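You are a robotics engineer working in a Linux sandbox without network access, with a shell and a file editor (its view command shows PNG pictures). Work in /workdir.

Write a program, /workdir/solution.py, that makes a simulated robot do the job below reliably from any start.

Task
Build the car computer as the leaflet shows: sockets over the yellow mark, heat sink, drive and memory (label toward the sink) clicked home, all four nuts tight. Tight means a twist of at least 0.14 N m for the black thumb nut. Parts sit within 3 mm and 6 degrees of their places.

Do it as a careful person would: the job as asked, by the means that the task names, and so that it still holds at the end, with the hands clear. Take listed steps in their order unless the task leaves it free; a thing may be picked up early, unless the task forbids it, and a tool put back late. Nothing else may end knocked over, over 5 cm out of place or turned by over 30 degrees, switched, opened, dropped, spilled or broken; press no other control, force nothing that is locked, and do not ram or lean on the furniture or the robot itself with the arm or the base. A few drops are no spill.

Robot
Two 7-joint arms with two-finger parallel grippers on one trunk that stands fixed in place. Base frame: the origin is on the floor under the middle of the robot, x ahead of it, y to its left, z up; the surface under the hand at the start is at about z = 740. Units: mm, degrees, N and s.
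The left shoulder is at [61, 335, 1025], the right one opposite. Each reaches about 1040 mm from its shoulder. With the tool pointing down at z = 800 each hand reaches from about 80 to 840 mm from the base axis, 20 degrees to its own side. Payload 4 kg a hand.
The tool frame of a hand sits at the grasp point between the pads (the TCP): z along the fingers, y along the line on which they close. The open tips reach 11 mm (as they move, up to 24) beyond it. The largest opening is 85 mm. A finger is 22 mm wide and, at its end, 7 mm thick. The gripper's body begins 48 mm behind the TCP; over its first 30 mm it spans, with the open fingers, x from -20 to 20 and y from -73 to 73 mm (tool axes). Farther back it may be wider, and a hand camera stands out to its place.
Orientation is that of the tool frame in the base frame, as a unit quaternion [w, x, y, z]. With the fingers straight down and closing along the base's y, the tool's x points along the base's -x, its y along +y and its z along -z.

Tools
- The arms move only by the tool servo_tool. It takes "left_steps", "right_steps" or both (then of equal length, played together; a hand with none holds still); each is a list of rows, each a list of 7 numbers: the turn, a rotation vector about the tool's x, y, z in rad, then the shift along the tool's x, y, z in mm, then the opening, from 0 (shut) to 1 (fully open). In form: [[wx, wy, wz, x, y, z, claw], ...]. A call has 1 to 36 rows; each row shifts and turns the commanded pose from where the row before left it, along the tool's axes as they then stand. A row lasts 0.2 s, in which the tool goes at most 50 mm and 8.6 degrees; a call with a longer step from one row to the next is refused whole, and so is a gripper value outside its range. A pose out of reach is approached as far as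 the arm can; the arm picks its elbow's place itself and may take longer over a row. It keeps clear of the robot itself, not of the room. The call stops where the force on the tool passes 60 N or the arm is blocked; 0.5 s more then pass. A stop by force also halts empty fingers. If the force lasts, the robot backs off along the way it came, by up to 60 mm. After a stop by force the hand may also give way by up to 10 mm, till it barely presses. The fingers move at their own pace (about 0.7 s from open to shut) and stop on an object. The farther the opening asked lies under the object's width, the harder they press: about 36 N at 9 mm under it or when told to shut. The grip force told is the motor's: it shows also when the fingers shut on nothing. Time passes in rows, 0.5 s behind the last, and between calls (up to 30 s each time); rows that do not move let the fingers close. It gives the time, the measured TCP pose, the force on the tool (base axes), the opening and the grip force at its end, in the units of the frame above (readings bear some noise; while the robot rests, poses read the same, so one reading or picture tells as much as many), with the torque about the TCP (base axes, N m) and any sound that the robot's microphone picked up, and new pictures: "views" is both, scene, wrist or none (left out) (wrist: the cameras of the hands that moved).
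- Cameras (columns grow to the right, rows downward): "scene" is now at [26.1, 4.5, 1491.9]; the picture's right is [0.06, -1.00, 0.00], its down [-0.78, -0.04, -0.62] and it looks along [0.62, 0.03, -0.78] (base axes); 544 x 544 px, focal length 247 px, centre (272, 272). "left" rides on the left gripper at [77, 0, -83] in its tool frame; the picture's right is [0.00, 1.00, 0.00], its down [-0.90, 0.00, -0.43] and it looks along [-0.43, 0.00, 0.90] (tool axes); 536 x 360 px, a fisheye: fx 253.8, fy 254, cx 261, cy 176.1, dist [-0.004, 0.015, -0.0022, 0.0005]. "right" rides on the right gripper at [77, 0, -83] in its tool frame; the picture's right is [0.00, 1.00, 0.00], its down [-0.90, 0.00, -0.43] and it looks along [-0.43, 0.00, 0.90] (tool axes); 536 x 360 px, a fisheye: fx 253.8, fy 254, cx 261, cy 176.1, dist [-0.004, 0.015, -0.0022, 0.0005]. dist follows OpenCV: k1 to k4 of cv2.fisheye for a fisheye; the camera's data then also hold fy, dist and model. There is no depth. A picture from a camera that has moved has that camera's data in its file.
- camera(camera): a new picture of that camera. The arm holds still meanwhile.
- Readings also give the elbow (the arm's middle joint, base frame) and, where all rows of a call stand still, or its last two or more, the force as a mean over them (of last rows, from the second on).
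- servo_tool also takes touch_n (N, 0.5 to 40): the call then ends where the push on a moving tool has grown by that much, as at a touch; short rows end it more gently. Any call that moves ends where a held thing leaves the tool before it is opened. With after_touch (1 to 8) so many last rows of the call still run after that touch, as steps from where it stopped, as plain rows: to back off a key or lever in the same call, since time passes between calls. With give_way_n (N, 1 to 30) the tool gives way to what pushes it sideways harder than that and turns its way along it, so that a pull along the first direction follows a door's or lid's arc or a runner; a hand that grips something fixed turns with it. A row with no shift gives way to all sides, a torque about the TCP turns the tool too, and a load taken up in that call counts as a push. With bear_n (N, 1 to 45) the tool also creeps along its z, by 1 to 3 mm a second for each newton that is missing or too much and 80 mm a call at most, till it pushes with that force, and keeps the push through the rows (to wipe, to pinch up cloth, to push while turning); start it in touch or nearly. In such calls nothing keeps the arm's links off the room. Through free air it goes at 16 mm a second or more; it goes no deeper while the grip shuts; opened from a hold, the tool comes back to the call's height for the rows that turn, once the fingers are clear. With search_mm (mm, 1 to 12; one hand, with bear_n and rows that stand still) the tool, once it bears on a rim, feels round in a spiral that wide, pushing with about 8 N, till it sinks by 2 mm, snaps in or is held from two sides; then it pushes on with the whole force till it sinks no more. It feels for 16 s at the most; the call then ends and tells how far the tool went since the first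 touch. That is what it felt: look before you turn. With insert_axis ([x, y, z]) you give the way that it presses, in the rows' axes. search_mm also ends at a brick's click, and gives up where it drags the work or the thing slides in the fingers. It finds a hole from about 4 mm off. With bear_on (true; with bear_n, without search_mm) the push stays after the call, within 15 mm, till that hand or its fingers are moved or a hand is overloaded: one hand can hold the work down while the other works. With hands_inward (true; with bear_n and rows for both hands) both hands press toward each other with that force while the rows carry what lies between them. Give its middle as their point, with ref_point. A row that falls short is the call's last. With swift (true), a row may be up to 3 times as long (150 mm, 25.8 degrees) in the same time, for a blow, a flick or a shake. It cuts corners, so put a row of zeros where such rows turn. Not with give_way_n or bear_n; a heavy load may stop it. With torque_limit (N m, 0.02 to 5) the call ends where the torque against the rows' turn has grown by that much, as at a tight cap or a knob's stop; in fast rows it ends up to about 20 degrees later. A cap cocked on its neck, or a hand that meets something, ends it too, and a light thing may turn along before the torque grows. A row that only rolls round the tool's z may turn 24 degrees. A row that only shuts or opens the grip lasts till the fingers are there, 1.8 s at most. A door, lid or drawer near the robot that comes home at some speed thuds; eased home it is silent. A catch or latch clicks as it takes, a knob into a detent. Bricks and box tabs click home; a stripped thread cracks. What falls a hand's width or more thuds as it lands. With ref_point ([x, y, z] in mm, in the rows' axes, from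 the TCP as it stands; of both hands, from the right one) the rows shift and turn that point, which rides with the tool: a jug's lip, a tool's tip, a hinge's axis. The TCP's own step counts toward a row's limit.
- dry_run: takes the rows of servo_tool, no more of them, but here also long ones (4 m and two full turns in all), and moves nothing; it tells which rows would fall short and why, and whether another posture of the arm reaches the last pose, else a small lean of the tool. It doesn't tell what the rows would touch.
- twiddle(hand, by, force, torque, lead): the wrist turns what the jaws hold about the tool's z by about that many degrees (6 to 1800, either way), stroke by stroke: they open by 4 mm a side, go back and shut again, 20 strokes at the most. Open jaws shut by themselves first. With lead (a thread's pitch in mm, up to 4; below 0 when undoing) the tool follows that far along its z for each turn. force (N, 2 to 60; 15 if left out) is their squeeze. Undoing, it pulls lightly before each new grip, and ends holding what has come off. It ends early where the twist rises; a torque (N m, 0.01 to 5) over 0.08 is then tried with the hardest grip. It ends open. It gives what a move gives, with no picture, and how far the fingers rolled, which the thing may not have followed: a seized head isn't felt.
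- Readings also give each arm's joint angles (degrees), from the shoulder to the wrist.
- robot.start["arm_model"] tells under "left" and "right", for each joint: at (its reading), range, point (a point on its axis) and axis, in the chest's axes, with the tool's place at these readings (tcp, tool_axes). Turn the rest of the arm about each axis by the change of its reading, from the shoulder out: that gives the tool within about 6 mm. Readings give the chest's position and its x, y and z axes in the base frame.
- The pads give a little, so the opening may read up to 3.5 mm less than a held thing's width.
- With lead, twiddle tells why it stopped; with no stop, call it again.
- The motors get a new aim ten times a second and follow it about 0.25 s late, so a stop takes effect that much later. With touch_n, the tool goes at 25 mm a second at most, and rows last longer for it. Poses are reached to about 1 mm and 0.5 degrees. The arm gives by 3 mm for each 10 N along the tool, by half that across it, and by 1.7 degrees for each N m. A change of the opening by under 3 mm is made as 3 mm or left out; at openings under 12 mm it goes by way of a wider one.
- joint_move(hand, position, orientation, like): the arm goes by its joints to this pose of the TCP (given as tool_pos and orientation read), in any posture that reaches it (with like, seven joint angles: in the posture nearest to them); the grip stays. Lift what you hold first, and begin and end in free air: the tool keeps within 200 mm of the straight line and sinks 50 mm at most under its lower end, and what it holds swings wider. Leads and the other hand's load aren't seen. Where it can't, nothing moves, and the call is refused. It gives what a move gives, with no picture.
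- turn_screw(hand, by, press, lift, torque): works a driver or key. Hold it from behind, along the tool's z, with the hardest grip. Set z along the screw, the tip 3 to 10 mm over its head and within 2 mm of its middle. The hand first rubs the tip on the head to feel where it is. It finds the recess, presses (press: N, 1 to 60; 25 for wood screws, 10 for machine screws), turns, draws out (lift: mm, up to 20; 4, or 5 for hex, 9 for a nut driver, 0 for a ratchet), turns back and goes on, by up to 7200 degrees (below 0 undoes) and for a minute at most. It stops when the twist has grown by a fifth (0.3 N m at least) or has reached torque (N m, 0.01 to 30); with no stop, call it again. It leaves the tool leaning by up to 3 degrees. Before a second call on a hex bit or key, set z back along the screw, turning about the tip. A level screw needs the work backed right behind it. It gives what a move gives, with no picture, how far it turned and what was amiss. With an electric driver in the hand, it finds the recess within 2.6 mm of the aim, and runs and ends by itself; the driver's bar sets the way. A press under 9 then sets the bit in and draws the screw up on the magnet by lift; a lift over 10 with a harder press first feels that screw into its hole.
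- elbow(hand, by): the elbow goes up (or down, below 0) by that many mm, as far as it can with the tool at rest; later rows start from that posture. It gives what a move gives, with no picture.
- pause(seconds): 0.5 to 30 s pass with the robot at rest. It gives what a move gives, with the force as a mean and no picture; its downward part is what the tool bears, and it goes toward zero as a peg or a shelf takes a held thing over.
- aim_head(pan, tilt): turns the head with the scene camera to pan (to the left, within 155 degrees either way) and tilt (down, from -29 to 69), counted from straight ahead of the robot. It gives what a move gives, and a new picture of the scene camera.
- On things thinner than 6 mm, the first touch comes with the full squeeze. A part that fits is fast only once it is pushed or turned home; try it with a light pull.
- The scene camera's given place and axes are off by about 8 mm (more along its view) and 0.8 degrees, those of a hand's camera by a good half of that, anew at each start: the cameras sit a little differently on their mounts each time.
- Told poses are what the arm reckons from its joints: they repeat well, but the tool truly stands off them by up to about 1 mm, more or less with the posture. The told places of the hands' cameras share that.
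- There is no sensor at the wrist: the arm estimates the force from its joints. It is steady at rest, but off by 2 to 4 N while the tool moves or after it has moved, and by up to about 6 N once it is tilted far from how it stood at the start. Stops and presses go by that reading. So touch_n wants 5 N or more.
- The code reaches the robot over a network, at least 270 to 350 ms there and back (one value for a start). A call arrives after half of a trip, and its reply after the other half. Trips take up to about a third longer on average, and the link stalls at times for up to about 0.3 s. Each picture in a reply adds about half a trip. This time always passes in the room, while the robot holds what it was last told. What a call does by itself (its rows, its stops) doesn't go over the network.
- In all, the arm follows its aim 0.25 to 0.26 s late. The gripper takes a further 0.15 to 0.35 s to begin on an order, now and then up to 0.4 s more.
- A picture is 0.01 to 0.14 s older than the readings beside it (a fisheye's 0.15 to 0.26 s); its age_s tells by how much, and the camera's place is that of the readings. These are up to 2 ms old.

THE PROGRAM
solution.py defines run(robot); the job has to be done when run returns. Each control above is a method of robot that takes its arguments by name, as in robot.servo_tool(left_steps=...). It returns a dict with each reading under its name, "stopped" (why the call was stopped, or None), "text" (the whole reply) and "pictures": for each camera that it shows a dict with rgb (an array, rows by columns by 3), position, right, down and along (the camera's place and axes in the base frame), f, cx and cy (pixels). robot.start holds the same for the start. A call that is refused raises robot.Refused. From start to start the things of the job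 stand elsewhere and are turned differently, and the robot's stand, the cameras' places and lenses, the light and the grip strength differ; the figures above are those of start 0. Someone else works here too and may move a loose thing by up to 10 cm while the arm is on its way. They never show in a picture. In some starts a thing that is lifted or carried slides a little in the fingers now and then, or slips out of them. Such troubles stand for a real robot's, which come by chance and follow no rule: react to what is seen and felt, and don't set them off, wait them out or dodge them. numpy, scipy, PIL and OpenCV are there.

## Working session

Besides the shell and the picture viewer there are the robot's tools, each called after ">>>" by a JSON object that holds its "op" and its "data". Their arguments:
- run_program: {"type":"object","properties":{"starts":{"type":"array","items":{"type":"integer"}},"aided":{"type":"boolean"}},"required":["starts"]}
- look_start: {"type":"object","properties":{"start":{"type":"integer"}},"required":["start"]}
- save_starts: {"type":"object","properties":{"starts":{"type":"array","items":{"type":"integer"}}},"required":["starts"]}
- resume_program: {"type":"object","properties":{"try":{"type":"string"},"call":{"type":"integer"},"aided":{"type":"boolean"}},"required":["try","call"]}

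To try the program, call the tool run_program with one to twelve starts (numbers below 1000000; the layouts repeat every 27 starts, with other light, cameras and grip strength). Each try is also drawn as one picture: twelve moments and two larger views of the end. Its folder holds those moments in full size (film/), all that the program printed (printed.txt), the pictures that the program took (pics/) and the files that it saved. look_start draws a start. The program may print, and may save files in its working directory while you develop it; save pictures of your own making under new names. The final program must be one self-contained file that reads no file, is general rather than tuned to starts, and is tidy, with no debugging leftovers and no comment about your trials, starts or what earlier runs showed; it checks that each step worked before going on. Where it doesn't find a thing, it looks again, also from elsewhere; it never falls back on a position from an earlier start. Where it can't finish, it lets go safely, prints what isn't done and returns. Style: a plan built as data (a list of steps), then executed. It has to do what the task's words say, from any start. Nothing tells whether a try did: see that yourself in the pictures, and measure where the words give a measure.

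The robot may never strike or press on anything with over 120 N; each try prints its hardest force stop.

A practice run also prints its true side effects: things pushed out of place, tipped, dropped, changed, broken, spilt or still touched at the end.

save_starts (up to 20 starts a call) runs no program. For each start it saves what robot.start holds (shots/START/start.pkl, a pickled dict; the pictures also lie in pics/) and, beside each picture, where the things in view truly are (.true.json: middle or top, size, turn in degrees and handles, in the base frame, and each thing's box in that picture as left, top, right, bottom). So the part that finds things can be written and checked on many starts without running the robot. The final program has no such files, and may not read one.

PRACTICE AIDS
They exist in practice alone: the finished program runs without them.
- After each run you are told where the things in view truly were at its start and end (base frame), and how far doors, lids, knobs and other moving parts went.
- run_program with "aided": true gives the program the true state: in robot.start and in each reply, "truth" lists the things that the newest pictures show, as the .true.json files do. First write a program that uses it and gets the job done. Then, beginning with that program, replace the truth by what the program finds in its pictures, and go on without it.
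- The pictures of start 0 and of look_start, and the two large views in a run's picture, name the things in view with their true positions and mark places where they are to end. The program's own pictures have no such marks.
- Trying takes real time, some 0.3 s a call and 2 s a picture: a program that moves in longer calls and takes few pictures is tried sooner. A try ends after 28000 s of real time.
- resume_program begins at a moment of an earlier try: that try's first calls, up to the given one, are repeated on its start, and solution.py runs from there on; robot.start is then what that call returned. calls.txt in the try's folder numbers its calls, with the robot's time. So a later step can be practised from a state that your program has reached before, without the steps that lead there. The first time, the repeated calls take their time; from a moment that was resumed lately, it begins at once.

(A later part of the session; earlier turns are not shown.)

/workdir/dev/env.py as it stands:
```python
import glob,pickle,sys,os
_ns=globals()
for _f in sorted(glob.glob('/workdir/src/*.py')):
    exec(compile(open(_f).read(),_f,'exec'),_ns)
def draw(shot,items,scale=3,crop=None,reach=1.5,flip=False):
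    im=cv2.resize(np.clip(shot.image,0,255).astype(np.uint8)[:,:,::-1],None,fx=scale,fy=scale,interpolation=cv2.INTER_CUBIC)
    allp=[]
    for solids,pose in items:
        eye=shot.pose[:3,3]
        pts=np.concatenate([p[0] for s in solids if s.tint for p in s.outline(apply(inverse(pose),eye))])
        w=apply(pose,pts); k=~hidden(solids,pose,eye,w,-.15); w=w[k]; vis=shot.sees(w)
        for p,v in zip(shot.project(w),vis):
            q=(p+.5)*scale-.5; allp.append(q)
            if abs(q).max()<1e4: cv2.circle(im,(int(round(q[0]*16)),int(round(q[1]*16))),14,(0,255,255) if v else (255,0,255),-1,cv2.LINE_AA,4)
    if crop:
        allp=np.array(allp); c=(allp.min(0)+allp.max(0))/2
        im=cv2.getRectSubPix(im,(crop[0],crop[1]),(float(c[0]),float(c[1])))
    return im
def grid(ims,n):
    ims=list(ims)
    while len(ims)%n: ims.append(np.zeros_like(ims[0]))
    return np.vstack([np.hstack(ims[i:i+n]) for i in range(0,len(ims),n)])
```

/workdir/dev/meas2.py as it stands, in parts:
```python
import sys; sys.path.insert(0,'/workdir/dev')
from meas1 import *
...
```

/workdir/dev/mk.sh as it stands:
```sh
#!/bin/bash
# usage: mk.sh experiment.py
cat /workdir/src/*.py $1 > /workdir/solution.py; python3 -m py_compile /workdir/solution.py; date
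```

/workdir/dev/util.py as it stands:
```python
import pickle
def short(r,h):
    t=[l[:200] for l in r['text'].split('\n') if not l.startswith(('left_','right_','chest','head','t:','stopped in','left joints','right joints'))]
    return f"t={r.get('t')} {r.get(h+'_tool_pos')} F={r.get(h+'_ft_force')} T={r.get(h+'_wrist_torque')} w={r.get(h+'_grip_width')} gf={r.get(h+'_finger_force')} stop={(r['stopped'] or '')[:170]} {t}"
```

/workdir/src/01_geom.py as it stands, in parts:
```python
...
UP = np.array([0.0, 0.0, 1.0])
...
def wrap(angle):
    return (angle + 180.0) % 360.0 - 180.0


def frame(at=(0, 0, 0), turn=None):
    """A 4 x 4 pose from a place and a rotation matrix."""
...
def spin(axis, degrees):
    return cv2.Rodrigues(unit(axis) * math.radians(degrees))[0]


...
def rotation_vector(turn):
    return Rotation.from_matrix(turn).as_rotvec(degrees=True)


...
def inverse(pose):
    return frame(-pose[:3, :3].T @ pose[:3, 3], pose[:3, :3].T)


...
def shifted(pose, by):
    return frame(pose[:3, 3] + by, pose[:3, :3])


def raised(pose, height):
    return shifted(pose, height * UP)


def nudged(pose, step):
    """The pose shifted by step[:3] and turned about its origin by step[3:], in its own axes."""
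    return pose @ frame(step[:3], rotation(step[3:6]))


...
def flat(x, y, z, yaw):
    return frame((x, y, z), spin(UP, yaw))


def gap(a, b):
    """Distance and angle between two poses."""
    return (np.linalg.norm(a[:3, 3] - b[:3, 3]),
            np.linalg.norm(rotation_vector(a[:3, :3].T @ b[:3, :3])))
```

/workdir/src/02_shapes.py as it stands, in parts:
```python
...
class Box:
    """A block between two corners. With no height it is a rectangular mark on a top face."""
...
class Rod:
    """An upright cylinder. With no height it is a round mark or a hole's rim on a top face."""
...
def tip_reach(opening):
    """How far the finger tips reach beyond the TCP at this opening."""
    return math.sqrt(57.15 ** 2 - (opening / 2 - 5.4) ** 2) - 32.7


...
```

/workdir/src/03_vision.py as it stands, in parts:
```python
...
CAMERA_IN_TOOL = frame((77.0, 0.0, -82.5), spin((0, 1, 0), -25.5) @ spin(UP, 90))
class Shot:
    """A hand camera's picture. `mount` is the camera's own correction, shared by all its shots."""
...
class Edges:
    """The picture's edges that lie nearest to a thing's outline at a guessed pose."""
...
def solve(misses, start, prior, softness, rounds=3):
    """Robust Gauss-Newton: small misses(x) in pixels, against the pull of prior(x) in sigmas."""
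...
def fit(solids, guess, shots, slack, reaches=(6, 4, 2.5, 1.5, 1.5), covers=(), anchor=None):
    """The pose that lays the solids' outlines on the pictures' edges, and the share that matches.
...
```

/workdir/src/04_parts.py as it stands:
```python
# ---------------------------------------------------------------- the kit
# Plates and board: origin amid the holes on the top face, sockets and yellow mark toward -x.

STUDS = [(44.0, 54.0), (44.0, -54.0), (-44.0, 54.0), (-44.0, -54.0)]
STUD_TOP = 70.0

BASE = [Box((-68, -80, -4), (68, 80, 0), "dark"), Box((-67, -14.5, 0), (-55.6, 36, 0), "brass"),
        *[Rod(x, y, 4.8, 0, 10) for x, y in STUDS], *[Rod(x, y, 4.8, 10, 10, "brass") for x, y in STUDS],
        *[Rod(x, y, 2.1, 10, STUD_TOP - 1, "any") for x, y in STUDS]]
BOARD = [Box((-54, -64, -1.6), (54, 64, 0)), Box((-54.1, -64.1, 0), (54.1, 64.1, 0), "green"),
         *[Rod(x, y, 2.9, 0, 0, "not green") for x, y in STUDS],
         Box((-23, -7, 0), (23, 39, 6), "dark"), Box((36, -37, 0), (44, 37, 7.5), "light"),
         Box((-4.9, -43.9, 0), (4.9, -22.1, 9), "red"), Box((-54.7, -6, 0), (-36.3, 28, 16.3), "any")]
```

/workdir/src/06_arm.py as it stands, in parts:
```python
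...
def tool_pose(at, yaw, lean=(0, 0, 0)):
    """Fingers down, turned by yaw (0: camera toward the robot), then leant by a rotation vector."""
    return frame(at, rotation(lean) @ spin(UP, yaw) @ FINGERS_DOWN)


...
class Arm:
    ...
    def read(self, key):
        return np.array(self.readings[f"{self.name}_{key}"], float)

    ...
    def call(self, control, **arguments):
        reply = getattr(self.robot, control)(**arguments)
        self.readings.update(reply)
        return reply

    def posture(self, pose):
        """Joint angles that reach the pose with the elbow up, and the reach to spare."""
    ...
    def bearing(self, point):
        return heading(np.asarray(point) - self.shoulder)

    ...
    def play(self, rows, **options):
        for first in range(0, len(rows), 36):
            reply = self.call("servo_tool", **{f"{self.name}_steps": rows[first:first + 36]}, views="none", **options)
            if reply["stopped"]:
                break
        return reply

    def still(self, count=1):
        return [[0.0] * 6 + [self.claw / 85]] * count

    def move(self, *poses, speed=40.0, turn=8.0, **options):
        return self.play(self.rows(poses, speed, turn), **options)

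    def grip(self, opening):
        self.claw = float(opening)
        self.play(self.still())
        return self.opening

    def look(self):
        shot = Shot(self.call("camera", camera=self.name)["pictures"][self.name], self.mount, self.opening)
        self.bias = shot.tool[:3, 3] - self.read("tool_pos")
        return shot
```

View /workdir/v/a.png

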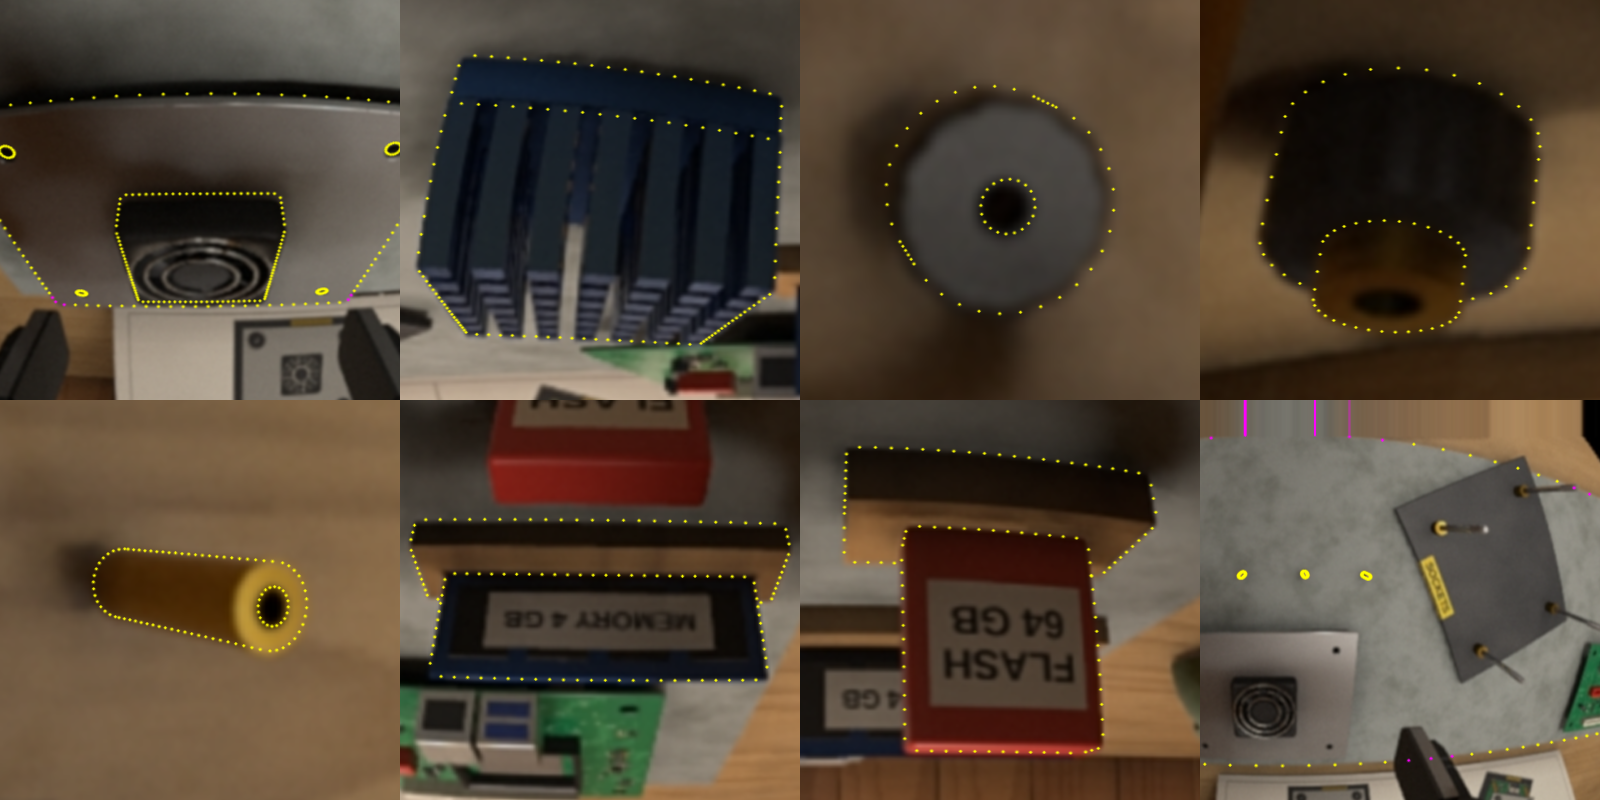

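```bash
cd /workdir; python3 - <<'E'
s=open('src/04_parts.py').read().rstrip()+'''
PLATE = [Box((-57.6, -70, -3), (57.6, 70, 0), "any"), *[Rod(x, y, 2.4, 0, 0, "dark") for x, y in STUDS],
         Box((-23.9, -23.9, 0), (23.9, 23.9, 13), "dark")]

# Small parts: origin amid the lower end. Card and drive are thin along x, the card's label toward -x.
SINK = [Box((-19.9, -19.9, 0), (19.9, 19.9, 26), "blue")]
CARD = [Box((-0.7, -33.8, 0), (0.7, 33.8, 30), "any")]
DRIVE = [Box((-3.9, -12.3, 7), (3.9, 12.3, 35), "red"), Box((-2.2, -6, 0), (2.2, 6, 7))]
SPACER = [Rod(0, 0, 5.9, 0, 45, "brass"), Rod(0, 0, 2.6, 45, 45, "dark")]
NUT = [Rod(0, 0, 10.8, 4.5, 15, "dark"), Rod(0, 0, 5.9, 0, 4.5, "brass"), Rod(0, 0, 2.6, 15, 15, "dark")]


'''
open('src/04_parts.py','w').write(s)
s=open('src/03_vision.py').read().rstrip()+'''


def calibrate(mount, things, shots):
    """Refines a camera's mount, in place, together with the (solids, pose) pairs that its shots show."""
    poses = [pose for _, pose in things]
    slack = np.r_[4, 4, 4, 0.5, 0.5, 0.5, np.full(6 * len(poses), 50.0)]
    for reach in (12, 9, 6, 4, 3, 2, 1.5, 1.5):
        edges = [[Edges(shot, solids, pose, reach) for shot in shots] for (solids, _), pose in zip(things, poses)]

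        def misses(x):
            mount[:] = x[:6]
            return np.concatenate([e.misses(nudged(pose, step))
                                   for pose, step, seen in zip(poses, x[6:].reshape(-1, 6), edges) for e in seen])

        x = solve(misses, np.r_[mount, np.zeros(6 * len(poses))], lambda x: x / slack, reach / 3)
        share = (np.abs(misses(x)) < 0.9).sum() / max(sum(e.expected for seen in edges for e in seen), 25)
        poses = [nudged(pose, step) for pose, step in zip(poses, x[6:].reshape(-1, 6))]
    return poses, share


'''
open('src/03_vision.py','w').write(s)
E
cat >> dev/util.py <<'E'
SHOTS=[]
_look=Arm.look
def _logged(self,tag=''):
    reply=self.call("camera",camera=self.name); pic=reply["pictures"][self.name]
    shot=Shot(pic,self.mount,self.opening); self.bias=shot.tool[:3,3]-self.read("tool_pos")
    SHOTS.append(dict(hand=self.name,pic=pic,mount=self.mount.copy(),opening=self.opening,tag=tag,truth=reply.get('truth'),items=[]))
    shot.log=SHOTS[-1]
    pickle.dump(SHOTS[-1],open(f'shot{len(SHOTS)-1:03d}.pkl','wb'))
    return shot
Arm.look=_logged
def note(shot,name,pose):
    shot.log['items'].append((name,pose)); shot.log['mount']=shot.mount.copy()
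    pickle.dump(shot.log,open(f'shot{[i for i,s in enumerate(SHOTS) if s is shot.log][0]:03d}.pkl','wb'))
def ps(p): return f"{p[:3,3].round(2).tolist()} {rotation_vector(p[:3,:3]).round(2).tolist()}"
def truths(rd,name): return [t for t in rd['truth'] if t['name']==name]
def tpose(t,dz,dyaw=90): return flat(t['centre'][0],t['centre'][1],t['foot_top_z'][0]+dz,t['yaw']+dyaw)
def view_pose(target,dist,yaw,lean=(0,0,0),off=-8):
    p=tool_pose((0,0,0),yaw,lean); c=p@CAMERA_IN_TOOL
    d=c[:3,:3]@np.array([0,math.sin(math.radians(off)),math.cos(math.radians(off))])
    return shifted(p,np.array(target)-dist*d-c[:3,3])
def settle(A,g,tol=.35,n=4):
    for i in range(n):
        e=A.pose[:3,3]-g[:3,3]
        if i and np.hypot(*e[:2])<tol and abs(e[2])<1: break
        A.move(g if i<2 else shifted(g,e*.4))
def calib(A,solids,name,guess,target):
    mid=A.bearing(target)+180; across=spin(UP,mid-180)[:,1]; out=spin(UP,mid-180)[:,0]
    S=[]
    for dy,lean in ((0,0*across),(75,-8*across),(135,-25*across),(40,-12*across+20*out),(-40,-12*across-20*out),(-75,-8*across),(-135,-25*across)):
        g=view_pose(target,200,mid+dy,lean); A.move(g); S.append(A.look('cal'))
        print('  view',gap(A.pose,g),A.posture(g)[1],A.read('joint angles'))
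    (pose,),q=calibrate(A.mount,[(solids,guess)],S)
    for s in S: note(s,name,pose)
    print('calibrated',A.name,A.mount.round(2),ps(pose),q)
    return pose
E
cat > dev/e3.py <<'E'
def run(robot):
    rd=dict(robot.start); L=Arm(robot,'left',rd); R=Arm(robot,'right',rd); T=dict(rd)
    R.move(tool_pose((430,-380,1000),200))
    g=tpose(truths(T,'computer base plate')[0],4)
    L.move(tool_pose((g[0,3],g[1,3]+50,950),150))
    base=calib(L,BASE,'BASE',g,g[:3,3]+20*UP)
    def measure(A,solids,name,guess,yaws,dist=175,slack=(5,5,3,2,2,5),h=10,reaches=(8,6,4,2.5,1.5,1.5)):
        S=[]
        for y in yaws:
            v=view_pose(guess[:3,3]+h*UP,dist,y)
            if np.linalg.norm(v[:2,3]-A.pose[:2,3])>100: A.move(shifted(A.pose,(900-A.pose[2,3])*UP),shifted(v,(900-v[2,3])*UP),v)
            else: A.move(v)
            S.append(A.look(name))
        p,q=fit(solids,guess,S,slack,reaches)
        for s in S: note(s,name,p)
        print('measured',name,ps(p),round(q,2)); return p
    def pick(A,g,opening):
        A.grip(opening); A.move(raised(g,40)); settle(A,raised(g,15)); r=A.move(g,speed=4,touch_n=8); print(' down',short(r,A.name))
        before=A.pose; A.grip(0); print(' grip',short(A.call('pause',seconds=.5),A.name)); return before
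    def inhand(A,solids,name,held,slack=(2,2,1,3,3,3)):
        s=A.look('held'); p,q=fit(solids,s.tool@held,[s],slack); note(s,name,p)
        h=inverse(s.tool)@p; print(' in hand change',ps(inverse(held)@h),round(q,2)); return h
    def steps(A,goal,mm,n):
        for i in range(n):
            r=A.play([[0,0,0,0,0,mm,A.claw/85]]+A.still(2)); print('  step',round(A.pose[2,3]-goal[2,3],1),short(r,A.name))
            if r['stopped'] or r[A.name+'_ft_force'][2]>48: break
    # board
    b=measure(L,BOARD,'BOARD',tpose(truths(T,'main board')[0],1.6),[180,130])
    g=b@tool_pose((0,16,tip_reach(46)+1),180); pick(L,g,56); held=inverse(L.pose)@b
    L.move(raised(g,40),speed=10); held=inhand(L,BOARD,'BOARD',held)
    seat=base@frame((0,0,11.6)); L.move(raised(g,110),raised(seat@inverse(held),75),speed=25); held=inhand(L,BOARD,'BOARD',held)
    goal=seat@inverse(held); settle(L,raised(goal,63))
    r=L.move(raised(goal,45),speed=2,touch_n=8); print(' onto studs',L.pose[2,3]-goal[2,3],short(r,'left'))
    r=L.move(raised(goal,-4),speed=4,touch_n=10); print(' down',L.pose[2,3]-goal[2,3],short(r,'left'))
    L.grip(56); L.move(raised(goal,100),speed=20)
    b=measure(L,BOARD,'BOARD',seat,[180,130],dist=185); print('board on base',ps(inverse(base)@b))
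    # sink
    t=truths(T,'blue heat sink')[0]; p=measure(L,SINK,'SINK',flat(*t['centre'][:2],t['foot_top_z'][0],wrap(t['yaw']*4)/4),[200,110])
    g=p@tool_pose((0,0,tip_reach(40)+9),180); pick(L,g,60); held=inverse(L.pose)@p
    L.move(raised(g,40),speed=10); held=inhand(L,SINK,'SINK',held)
    seat=b@frame((0,16,3)); L.move(raised(g,130),raised(seat@inverse(held),100),raised(seat@inverse(held),20),speed=25); held=inhand(L,SINK,'SINK',held)
    goal=seat@inverse(held); settle(L,raised(goal,7))
    r=L.move(raised(goal,-3),speed=1.5,touch_n=8); print(' touch',L.pose[2,3]-goal[2,3],short(r,'left'))
    steps(L,goal,2,8)
    L.move(raised(L.pose,12),speed=3); print(' pull',short(L.call('pause',seconds=.5),'left'))
    L.grip(52); L.move(raised(goal,100),speed=20)
    measure(L,SINK,'SINK',seat,[180,130],dist=185)
    for solids,name,tn,dz,seat,w,h in ((DRIVE,'DRIVE','red flash drive',0,b@frame((0,-33,2)),8,20),(CARD,'CARD','blue memory card',0,b@frame((40,0,1)),2,16)):
        p=measure(L,solids,name,tpose(truths(T,tn)[0],dz),[200,100],reaches=(5,4,2.5,1.5,1.5))
        g=p@tool_pose((0,0,tip_reach(w)+h),90); pick(L,g,w+14); held=inverse(L.pose)@p
        r=L.move(raised(g,40),speed=5); print(' lift',short(r,'left')); held=inhand(L,solids,name,held)
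        R.move(view_pose(L.pose[:3,3]*[0,0,1]+[560,0,70],230,60,(35,0,0)))
        L.move(raised(g,130),raised(seat@inverse(held),100),speed=25); R.look('watch'); R.move(tool_pose((430,-380,1000),200))
        L.move(raised(seat@inverse(held),20),speed=25); held=inhand(L,solids,name,held)
        goal=seat@inverse(held); settle(L,raised(goal,11))
        r=L.move(raised(goal,-3),speed=1.5,touch_n=8); print(' touch',L.pose[2,3]-goal[2,3],short(r,'left'))
        steps(L,goal,2,8)
        L.move(raised(L.pose,10),speed=3); print(' pull',short(L.call('pause',seconds=.5),'left'))
        L.grip(w+12); L.move(raised(goal,100),speed=20)
        measure(L,solids,name,seat,[180,110],dist=185,reaches=(5,4,2.5,1.5,1.5))
    L.move(tool_pose((430,380,1000),160))
E
dev/mk.sh "dev/util.py dev/e3.py"
```

```text
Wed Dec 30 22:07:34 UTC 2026
```

>>> {"op": "run_program", "data": {"starts": [7], "aided": true}}

```text
start 7: the program ran to its end; ended at 277 s after 155 calls; force stops 0; side effects: none; picture: runs/008_start7/film.png
truly, at the start (base frame, mm): computer base plate middle [588.0, 22.0, 789.0], turned -90.0 degrees; main board middle [672.0, 222.0, 771.0], turned -90.0 degrees; top plate with fan middle [673.0, -178.0, 771.0], turned -90.0 degrees; brass spacer middle [424.0, -41.0, 762.0], turned 156.0 degrees; brass spacer middle [565.0, -294.0, 762.0], turned -180.0 degrees; brass spacer middle [442.0, -159.0, 762.0], turned -49.0 degrees; brass spacer middle [414.0, -69.0, 762.0], turned -66.0 degrees; blue heat sink middle [426.0, 186.0, 753.0], turned 130.0 degrees; blue memory card middle [568.0, 267.0, 768.0], turned -90.0 degrees; red flash drive middle [508.0, 267.0, 771.0], turned -90.0 degrees; black thumb nut middle [451.0, -108.0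, 747.0], turned -170.0 degrees; black thumb nut middle [440.0, -6.0, 747.0], turned -93.0 degrees; black thumb nut middle [454.0, -240.0, 747.0], turned 107.0 degrees; black thumb nut middle [543.0, -246.0, 759.0], turned -113.0 degrees; grey work board middle [608.0, 22.0, 753.0], turned -90.0 degrees; green work shorts middle [582.0, 481.0, 773.0], its own corners (two of the hem, then the upper outer ends) [[572.0, 435.0, 741.0], [701.0, 444.0, 741.0], [700.0, 548.0, 745.0], [552.0, 574.0, 742.0]], the middle of its top edge [658.0, 501.0, 741.0], 18% lying open
truly, at the end (base frame, mm): computer base plate middle [589.0, 22.0, 789.0], turned -90.0 degrees; main board middle [589.0, 21.0, 777.0], turned -90.0 degrees; top plate with fan middle [673.0, -178.0, 771.0], turned -90.0 degrees; brass spacer middle [424.0, -41.0, 762.0], turned 156.0 degrees; brass spacer middle [565.0, -294.0, 762.0], turned -180.0 degrees; brass spacer middle [442.0, -159.0, 762.0], turned -49.0 degrees; brass spacer middle [414.0, -69.0, 762.0], turned -66.0 degrees; blue heat sink middle [589.0, 37.0, 786.0], turned 90.0 degrees; blue memory card middle [629.0, 22.0, 791.0], turned -90.0 degrees; red flash drive middle [590.0, -12.0, 790.0], turned -90.0 degrees; black thumb nut middle [451.0, -108.0, 747.0], turned -170.0 degrees; black thumb nut middle [440.0, -6.0, 747.0], turned -93.0 degrees; black thumb nut middle [454.0, -240.0, 747.0], turned 107.0 degrees; black thumb nut middle [543.0, -246.0, 759.0], turned -113.0 degrees; green work shorts middle [582.0, 481.0, 773.0], its own corners (two of the hem, then the upper outer ends) [[572.0, 435.0, 741.0], [701.0, 444.0, 741.0], [700.0, 548.0, 745.0], [552.0, 574.0, 742.0]], the middle of its top edge [658.0, 501.0, 741.0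], 18% lying open
0.01, 0.12] w=8.1 gf=38.9 stop= []
  step 0.9 t=187.2 [588.7, -12.4, 815.9] F=[-5.4, 2.8, 12.6] T=[0.1, 0.04, 0.13] w=8.1 gf=39.0 stop= []
  step 0.5 t=188.6 [588.6, -12.6, 815.5] F=[-6.4, 3.4, 15.1] T=[0.12, 0.05, 0.12] w=8.1 gf=38.5 stop= []
  step 0.5 t=190.1 [588.7, -12.7, 815.5] F=[-6.9, 3.9, 16.9] T=[0.16, 0.09, 0.14] w=8.1 gf=38.9 stop= []
  step 0.4 t=191.5 [588.7, -12.8, 815.4] F=[-8.0, 4.6, 19.7] T=[0.2, 0.11, 0.15] w=8.1 gf=38.8 stop= []
  step 0.4 t=193.0 [588.8, -12.8, 815.4] F=[-9.0, 5.5, 22.7] T=[0.22, 0.14, 0.14] w=8.1 gf=38.7 stop= []
 pull t=196.0 [588.9, -12.8, 815.8] F=[-4.6, 1.9, 9.8] T=[0.12, 0.02, 0.14] w=8.1 gf=38.5 stop= []
measured DRIVE [587.56, -12.26, 771.98] [-1.15, 3.3, 0.5] 0.79
measured CARD [568.66, 268.01, 757.16] [-3.15, 2.68, 0.31] 0.79
 down t=220.4 [571.0, 270.0, 798.1] F=[-0.4, 1.2, -0.6] T=[-0.18, -0.15, 0.17] w=15.5 gf=0.1 stop= []
 grip t=223.3 [570.8, 270.0, 798.2] F=[-0.4, -1.1, 0.2] T=[0.09, -0.12, 0.11] w=3.1 gf=33.9 stop= []
 lift t=225.8 [571.7, 269.1, 837.2] F=[0.0, 0.5, -3.1] T=[0.03, -0.05, 0.02] w=3.1 gf=34.4 stop= []
 in hand change [-1.0, -1.12, -0.07] [0.61, 1.99, 1.38] 0.85
 in hand change [-0.06, -1.98, -0.09] [-0.35, 0.57, -0.0] 0.74
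 touch 10.492395598224562 t=247.7 [628.1, 24.8, 821.2] F=[0.3, 3.6, -0.1] T=[-0.55, -0.15, 0.1] w=3.1 gf=34.2 stop=stopped in row 5 (left hand): the force on the tool changed by as much as was asked; the commanded pose now lies on the row's line, as far along as the tool got []
  step 10.4 t=249.1 [628.2, 25.0, 821.1] F=[-0.8, 4.4, 2.9] T=[-0.58, -0.11, 0.09] w=3.1 gf=34.4 stop= []
  step 10.4 t=250.6 [628.3, 25.0, 821.1] F=[-1.9, 5.1, 5.7] T=[-0.59, -0.08, 0.07] w=3.1 gf=34.3 stop= []
  step 10.5 t=252.1 [628.5, 24.9, 821.2] F=[-3.2, 6.8, 9.0] T=[-0.55, -0.03, 0.05] w=3.1 gf=34.0 stop= []
  step 10.6 t=253.6 [628.6, 24.9, 821.3] F=[-3.8, 6.5, 11.3] T=[-0.61, 0.01, 0.04] w=3.1 gf=34.2 stop= []
  step 10.7 t=255.0 [629.7, 24.5, 821.4] F=[-3.3, 6.3, 14.5] T=[-0.57, 0.31, -0.1] w=3.7 gf=33.9 stop= []
  step 10.3 t=256.5 [629.7, 24.7, 821.0] F=[-3.3, 6.1, 15.8] T=[-0.58, 0.31, -0.08] w=3.7 gf=34.7 stop= []
  step 10.3 t=257.9 [629.7, 24.6, 821.0] F=[-4.2, 6.4, 19.0] T=[-0.48, 0.36, -0.1] w=3.7 gf=33.8 stop= []
  step 10.3 t=259.4 [629.8, 24.5, 821.0] F=[-5.1, 7.1, 21.9] T=[-0.44, 0.39, -0.1] w=3.7 gf=33.8 stop= []
 pull t=262.4 [629.3, 24.3, 820.9] F=[-0.7, 4.1, 8.3] T=[-0.45, 0.23, -0.02] w=3.7 gf=34.1 stop= []
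measured CARD [628.8, 23.24, 770.05] [1.7, 1.39, -0.63] 0.83
```

```bash
cd /workdir; cat $(ls -d runs/* | tail -1)/printed.txt | sed 's/np.float64//g; s/stopped in row/row/; s/the force on the tool changed by as much as was asked.*got/TOUCH/' | cut -c1-260
```

```text
  view ((1.2591142215197488), (0.4400325356708429)) 113.62230194164067 [25.7 46.7 -9.  66.3  6.9 67.4 -4.2]
  view ((0.5895051838354449), (0.07326802760352687)) 158.49346093057784 [ 37.3  41.    9.7  78.5  -7.8  53.2 -70.4]
  view ((0.7283017914902241), (0.35558446635100327)) 265.9567816164445 [  44.5   32.6   19.3  103.6  -29.    22.3 -109.8]
  view ((0.49360738379429087), (0.5040366326244932)) 180.67912393240226 [ 56.5  42.7  17.   84.2  15.2  48.5 -63.5]
  view ((0.9540702588732973), (0.38089595518558234)) 180.67912393240215 [ -6.8  48.2 -37.3  82.9   6.   47.6  48.8]
  view ((0.7347495163709286), (0.35363883995533935)) 158.49346093057784 [ 12.2  45.2 -31.1  77.1  26.7  56.8  58.1]
  view ((1.3878743683148793), (0.2682561501626678)) 265.95678161644446 [  3.1  38.4 -38.9 101.7  51.   29.6  94. ]
calibrated left [ 2.58  5.3  -6.19 -0.34  0.23  0.3 ] [588.37, 22.9, 756.85] [0.12, -0.08, -0.18] 0.8042910988692374
measured BOARD [673.24, 222.67, 762.19] [-0.18, 0.05, -0.16] 0.63
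 down t=54.5 [673.5, 238.9, 785.5] F=[1.0, 0.6, 2.6] T=[-0.18, 0.04, 0.19] w=56.4 gf=0.1 stop= []
 grip t=57.8 [674.0, 239.3, 786.6] F=[0.9, -0.5, 1.3] T=[-0.11, -0.3, 0.1] w=45.9 gf=38.4 stop= []
 in hand change [0.26, 0.65, 0.28] [0.06, 0.12, 0.17] 0.75
 in hand change [0.01, -0.03, 0.1] [0.2, 0.05, -0.06] 0.73
 onto studs 44.164061798936245 t=71.0 [588.9, 38.7, 837.4] F=[-0.3, 0.0, -1.0] T=[0.1, -0.24, 0.18] w=45.9 gf=38.3 stop= []
 down -0.6359382010637091 t=74.4 [589.0, 38.0, 792.6] F=[-0.3, 0.4, 5.0] T=[0.08, 0.3, 0.01] w=45.9 gf=38.9 stop= []
measured BOARD [588.71, 22.19, 768.22] [-0.01, -0.22, 0.11] 0.7
board on base [0.36, -0.69, 11.36] [-0.13, -0.13, 0.29]
measured SINK [426.08, 186.69, 738.91] [-0.38, 0.13, 40.16] 0.9
 down t=98.3 [426.2, 186.3, 770.9] F=[1.6, 1.6, -0.4] T=[0.01, -0.03, 0.07] w=60.1 gf=0.0 stop= []
 grip t=101.8 [426.3, 186.3, 771.2] F=[1.7, 1.6, -0.2] T=[0.01, -0.02, 0.07] w=40.0 gf=38.9 stop= []
 in hand change [0.01, 0.2, 1.05] [0.28, 1.86, -0.15] 0.99
 in hand change [0.44, -0.02, 0.33] [0.19, -0.66, 0.04] 0.9
 touch 2.1951901611006406 t=114.3 [588.4, 37.5, 804.5] F=[0.3, -0.6, -0.6] T=[0.15, -0.14, 0.22] w=40.0 gf=38.2 stop=row 7 (left hand): TOUCH []
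  step 2.0 t=115.8 [588.5, 37.5, 804.3] F=[-1.5, 0.1, 2.8] T=[0.17, 0.0, 0.26] w=40.0 gf=38.4 stop= []
  step 1.9 t=117.2 [588.5, 37.4, 804.2] F=[-0.9, 0.5, 5.2] T=[0.18, 0.07, 0.25] w=40.0 gf=38.7 stop= []
  step 1.9 t=118.6 [588.6, 37.4, 804.2] F=[-3.4, 1.3, 8.8] T=[0.22, 0.11, 0.27] w=40.0 gf=38.8 stop= []
  step 1.7 t=120.1 [588.6, 37.3, 804.0] F=[-4.2, 2.1, 12.2] T=[0.23, 0.19, 0.27] w=40.0 gf=38.4 stop= []
  step 1.3 t=121.5 [588.6, 37.3, 803.6] F=[-5.1, 2.7, 15.0] T=[0.27, 0.22, 0.29] w=40.0 gf=38.6 stop= []
  step 1.3 t=122.9 [588.7, 37.3, 803.6] F=[-6.3, 3.4, 18.3] T=[0.28, 0.25, 0.29] w=40.0 gf=38.3 stop= []
  step 1.2 t=124.4 [588.7, 37.3, 803.5] F=[-6.9, 3.6, 19.7] T=[0.31, 0.24, 0.29] w=40.0 gf=38.5 stop= []
  step 1.1 t=125.8 [588.8, 37.3, 803.4] F=[-8.1, 4.6, 22.7] T=[0.28, 0.27, 0.28] w=40.0 gf=39.1 stop= []
 pull t=128.8 [588.8, 37.2, 803.8] F=[-2.2, 1.7, 6.7] T=[0.06, 0.17, 0.21] w=40.0 gf=38.4 stop= []
measured SINK [588.79, 37.3, 764.56] [-1.01, 2.89, 3.47] 0.54
measured DRIVE [508.24, 267.72, 750.89] [-0.4, -0.14, 0.14] 0.81
 down t=150.8 [509.3, 267.4, 796.5] F=[0.6, 0.8, -1.4] T=[0.09, -0.03, 0.38] w=21.7 gf=0.1 stop= []
 grip t=153.8 [509.2, 267.5, 796.7] F=[0.7, 1.5, -0.8] T=[0.0, -0.02, 0.36] w=8.1 gf=38.9 stop= []
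 lift t=156.3 [508.0, 266.8, 835.8] F=[1.9, 1.1, -2.8] T=[-0.05, 0.24, 0.05] w=8.1 gf=38.5 stop= []
 in hand change [0.42, 0.45, 0.24] [-0.77, 0.58, 0.2] 0.56
 in hand change [-0.21, -0.16, 0.2] [-0.48, 1.16, 0.05] 0.44
 touch 1.2005019029161303 t=181.4 [588.4, -12.2, 816.2] F=[-1.1, 1.4, 1.0] T=[0.09, -0.2, 0.09] w=8.1 gf=38.5 stop=row 9 (left hand): TOUCH []
  step 1.1 t=182.8 [588.5, -12.3, 816.1] F=[-3.4, 2.2, 4.3] T=[0.1, -0.1, 0.11] w=8.1 gf=39.2 stop= []
  step 1.1 t=184.3 [588.5, -12.2, 816.1] F=[-3.8, 1.5, 6.9] T=[0.09, -0.06, 0.11] w=8.1 gf=38.9 stop= []
  step 1.0 t=185.8 [588.6, -12.3, 816.0] F=[-4.6, 2.1, 9.7] T=[0.1, -0.01, 0.12] w=8.1 gf=38.9 stop= []
  step 0.9 t=187.2 [588.7, -12.4, 815.9] F=[-5.4, 2.8, 12.6] T=[0.1, 0.04, 0.13] w=8.1 gf=39.0 stop= []
  step 0.5 t=188.6 [588.6, -12.6, 815.5] F=[-6.4, 3.4, 15.1] T=[0.12, 0.05, 0.12] w=8.1 gf=38.5 stop= []
  step 0.5 t=190.1 [588.7, -12.7, 815.5] F=[-6.9, 3.9, 16.9] T=[0.16, 0.09, 0.14] w=8.1 gf=38.9 stop= []
  step 0.4 t=191.5 [588.7, -12.8, 815.4] F=[-8.0, 4.6, 19.7] T=[0.2, 0.11, 0.15] w=8.1 gf=38.8 stop= []
  step 0.4 t=193.0 [588.8, -12.8, 815.4] F=[-9.0, 5.5, 22.7] T=[0.22, 0.14, 0.14] w=8.1 gf=38.7 stop= []
 pull t=196.0 [588.9, -12.8, 815.8] F=[-4.6, 1.9, 9.8] T=[0.12, 0.02, 0.14] w=8.1 gf=38.5 stop= []
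measured DRIVE [587.56, -12.26, 771.98] [-1.15, 3.3, 0.5] 0.79
measured CARD [568.66, 268.01, 757.16] [-3.15, 2.68, 0.31] 0.79
 down t=220.4 [571.0, 270.0, 798.1] F=[-0.4, 1.2, -0.6] T=[-0.18, -0.15, 0.17] w=15.5 gf=0.1 stop= []
 grip t=223.3 [570.8, 270.0, 798.2] F=[-0.4, -1.1, 0.2] T=[0.09, -0.12, 0.11] w=3.1 gf=33.9 stop= []
 lift t=225.8 [571.7, 269.1, 837.2] F=[0.0, 0.5, -3.1] T=[0.03, -0.05, 0.02] w=3.1 gf=34.4 stop= []
 in hand change [-1.0, -1.12, -0.07] [0.61, 1.99, 1.38] 0.85
 in hand change [-0.06, -1.98, -0.09] [-0.35, 0.57, -0.0] 0.74
 touch 10.492395598224562 t=247.7 [628.1, 24.8, 821.2] F=[0.3, 3.6, -0.1] T=[-0.55, -0.15, 0.1] w=3.1 gf=34.2 stop=row 5 (left hand): TOUCH []
  step 10.4 t=249.1 [628.2, 25.0, 821.1] F=[-0.8, 4.4, 2.9] T=[-0.58, -0.11, 0.09] w=3.1 gf=34.4 stop= []
  step 10.4 t=250.6 [628.3, 25.0, 821.1] F=[-1.9, 5.1, 5.7] T=[-0.59, -0.08, 0.07] w=3.1 gf=34.3 stop= []
  step 10.5 t=252.1 [628.5, 24.9, 821.2] F=[-3.2, 6.8, 9.0] T=[-0.55, -0.03, 0.05] w=3.1 gf=34.0 stop= []
  step 10.6 t=253.6 [628.6, 24.9, 821.3] F=[-3.8, 6.5, 11.3] T=[-0.61, 0.01, 0.04] w=3.1 gf=34.2 stop= []
  step 10.7 t=255.0 [629.7, 24.5, 821.4] F=[-3.3, 6.3, 14.5] T=[-0.57, 0.31, -0.1] w=3.7 gf=33.9 stop= []
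  step 10.3 t=256.5 [629.7, 24.7, 821.0] F=[-3.3, 6.1, 15.8] T=[-0.58, 0.31, -0.08] w=3.7 gf=34.7 stop= []
  step 10.3 t=257.9 [629.7, 24.6, 821.0] F=[-4.2, 6.4, 19.0] T=[-0.48, 0.36, -0.1] w=3.7 gf=33.8 stop= []
  step 10.3 t=259.4 [629.8, 24.5, 821.0] F=[-5.1, 7.1, 21.9] T=[-0.44, 0.39, -0.1] w=3.7 gf=33.8 stop= []
 pull t=262.4 [629.3, 24.3, 820.9] F=[-0.7, 4.1, 8.3] T=[-0.45, 0.23, -0.02] w=3.7 gf=34.1 stop= []
measured CARD [628.8, 23.24, 770.05] [1.7, 1.39, -0.63] 0.83
```

```bash
cd /workdir; cat >> dev/env.py <<'E'
def load(run):
    out=[]
    for f in sorted(glob.glob(f'/workdir/runs/{run}*/shot*.pkl')):
        d=pickle.load(open(f,'rb')); s=Shot(d['pic'],d['mount'],d['opening']); s.log=d; out.append(s)
    return out
def show(s,scale=3,crop=(400,400),raw=False):
    items=[(globals()[n],p) for n,p in s.log['items']]
    if not items: return cv2.resize(np.clip(s.image,0,255).astype(np.uint8)[:,88:448,::-1],crop,interpolation=cv2.INTER_CUBIC)
    return draw(s,items,scale,crop)
E
cat > dev/t.py <<'E'
import sys; sys.path.insert(0,'/workdir/dev')
from env import *
S=load('008')
print([(i,s.log['tag']) for i,s in enumerate(S)])
ims=[]
for i,sc in ((10,1.5),(16,3),(17,3),(19,3),(22,4),(24,4),(27,2.5),(28,2.5),(29,2.5),(31,2.5),(32,2.5),(30,2)):
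    im=show(S[i],sc); cv2.putText(im,str(i),(5,20),0,.7,(255,255,255),2); ims.append(im)
cv2.imwrite('v/a.png',grid(ims,4))
E
python3 dev/t.py; grep -il "click\|sound\|heard" runs/008_start7/*.txt
```

```text
[(0, 'cal'), (1, 'cal'), (2, 'cal'), (3, 'cal'), (4, 'cal'), (5, 'cal'), (6, 'cal'), (7, 'BOARD'), (8, 'BOARD'), (9, 'held'), (10, 'held'), (11, 'BOARD'), (12, 'BOARD'), (13, 'SINK'), (14, 'SINK'), (15, 'held'), (16, 'held'), (17, 'SINK'), (18, 'SINK'), (19, 'DRIVE'), (20, 'DRIVE'), (21, 'held'), (22, 'watch'), (23, 'held'), (24, 'DRIVE'), (25, 'DRIVE'), (26, 'CARD'), (27, 'CARD'), (28, 'held'), (29, 'watch'), (30, 'held'), (31, 'CARD'), (32, 'CARD')]
```

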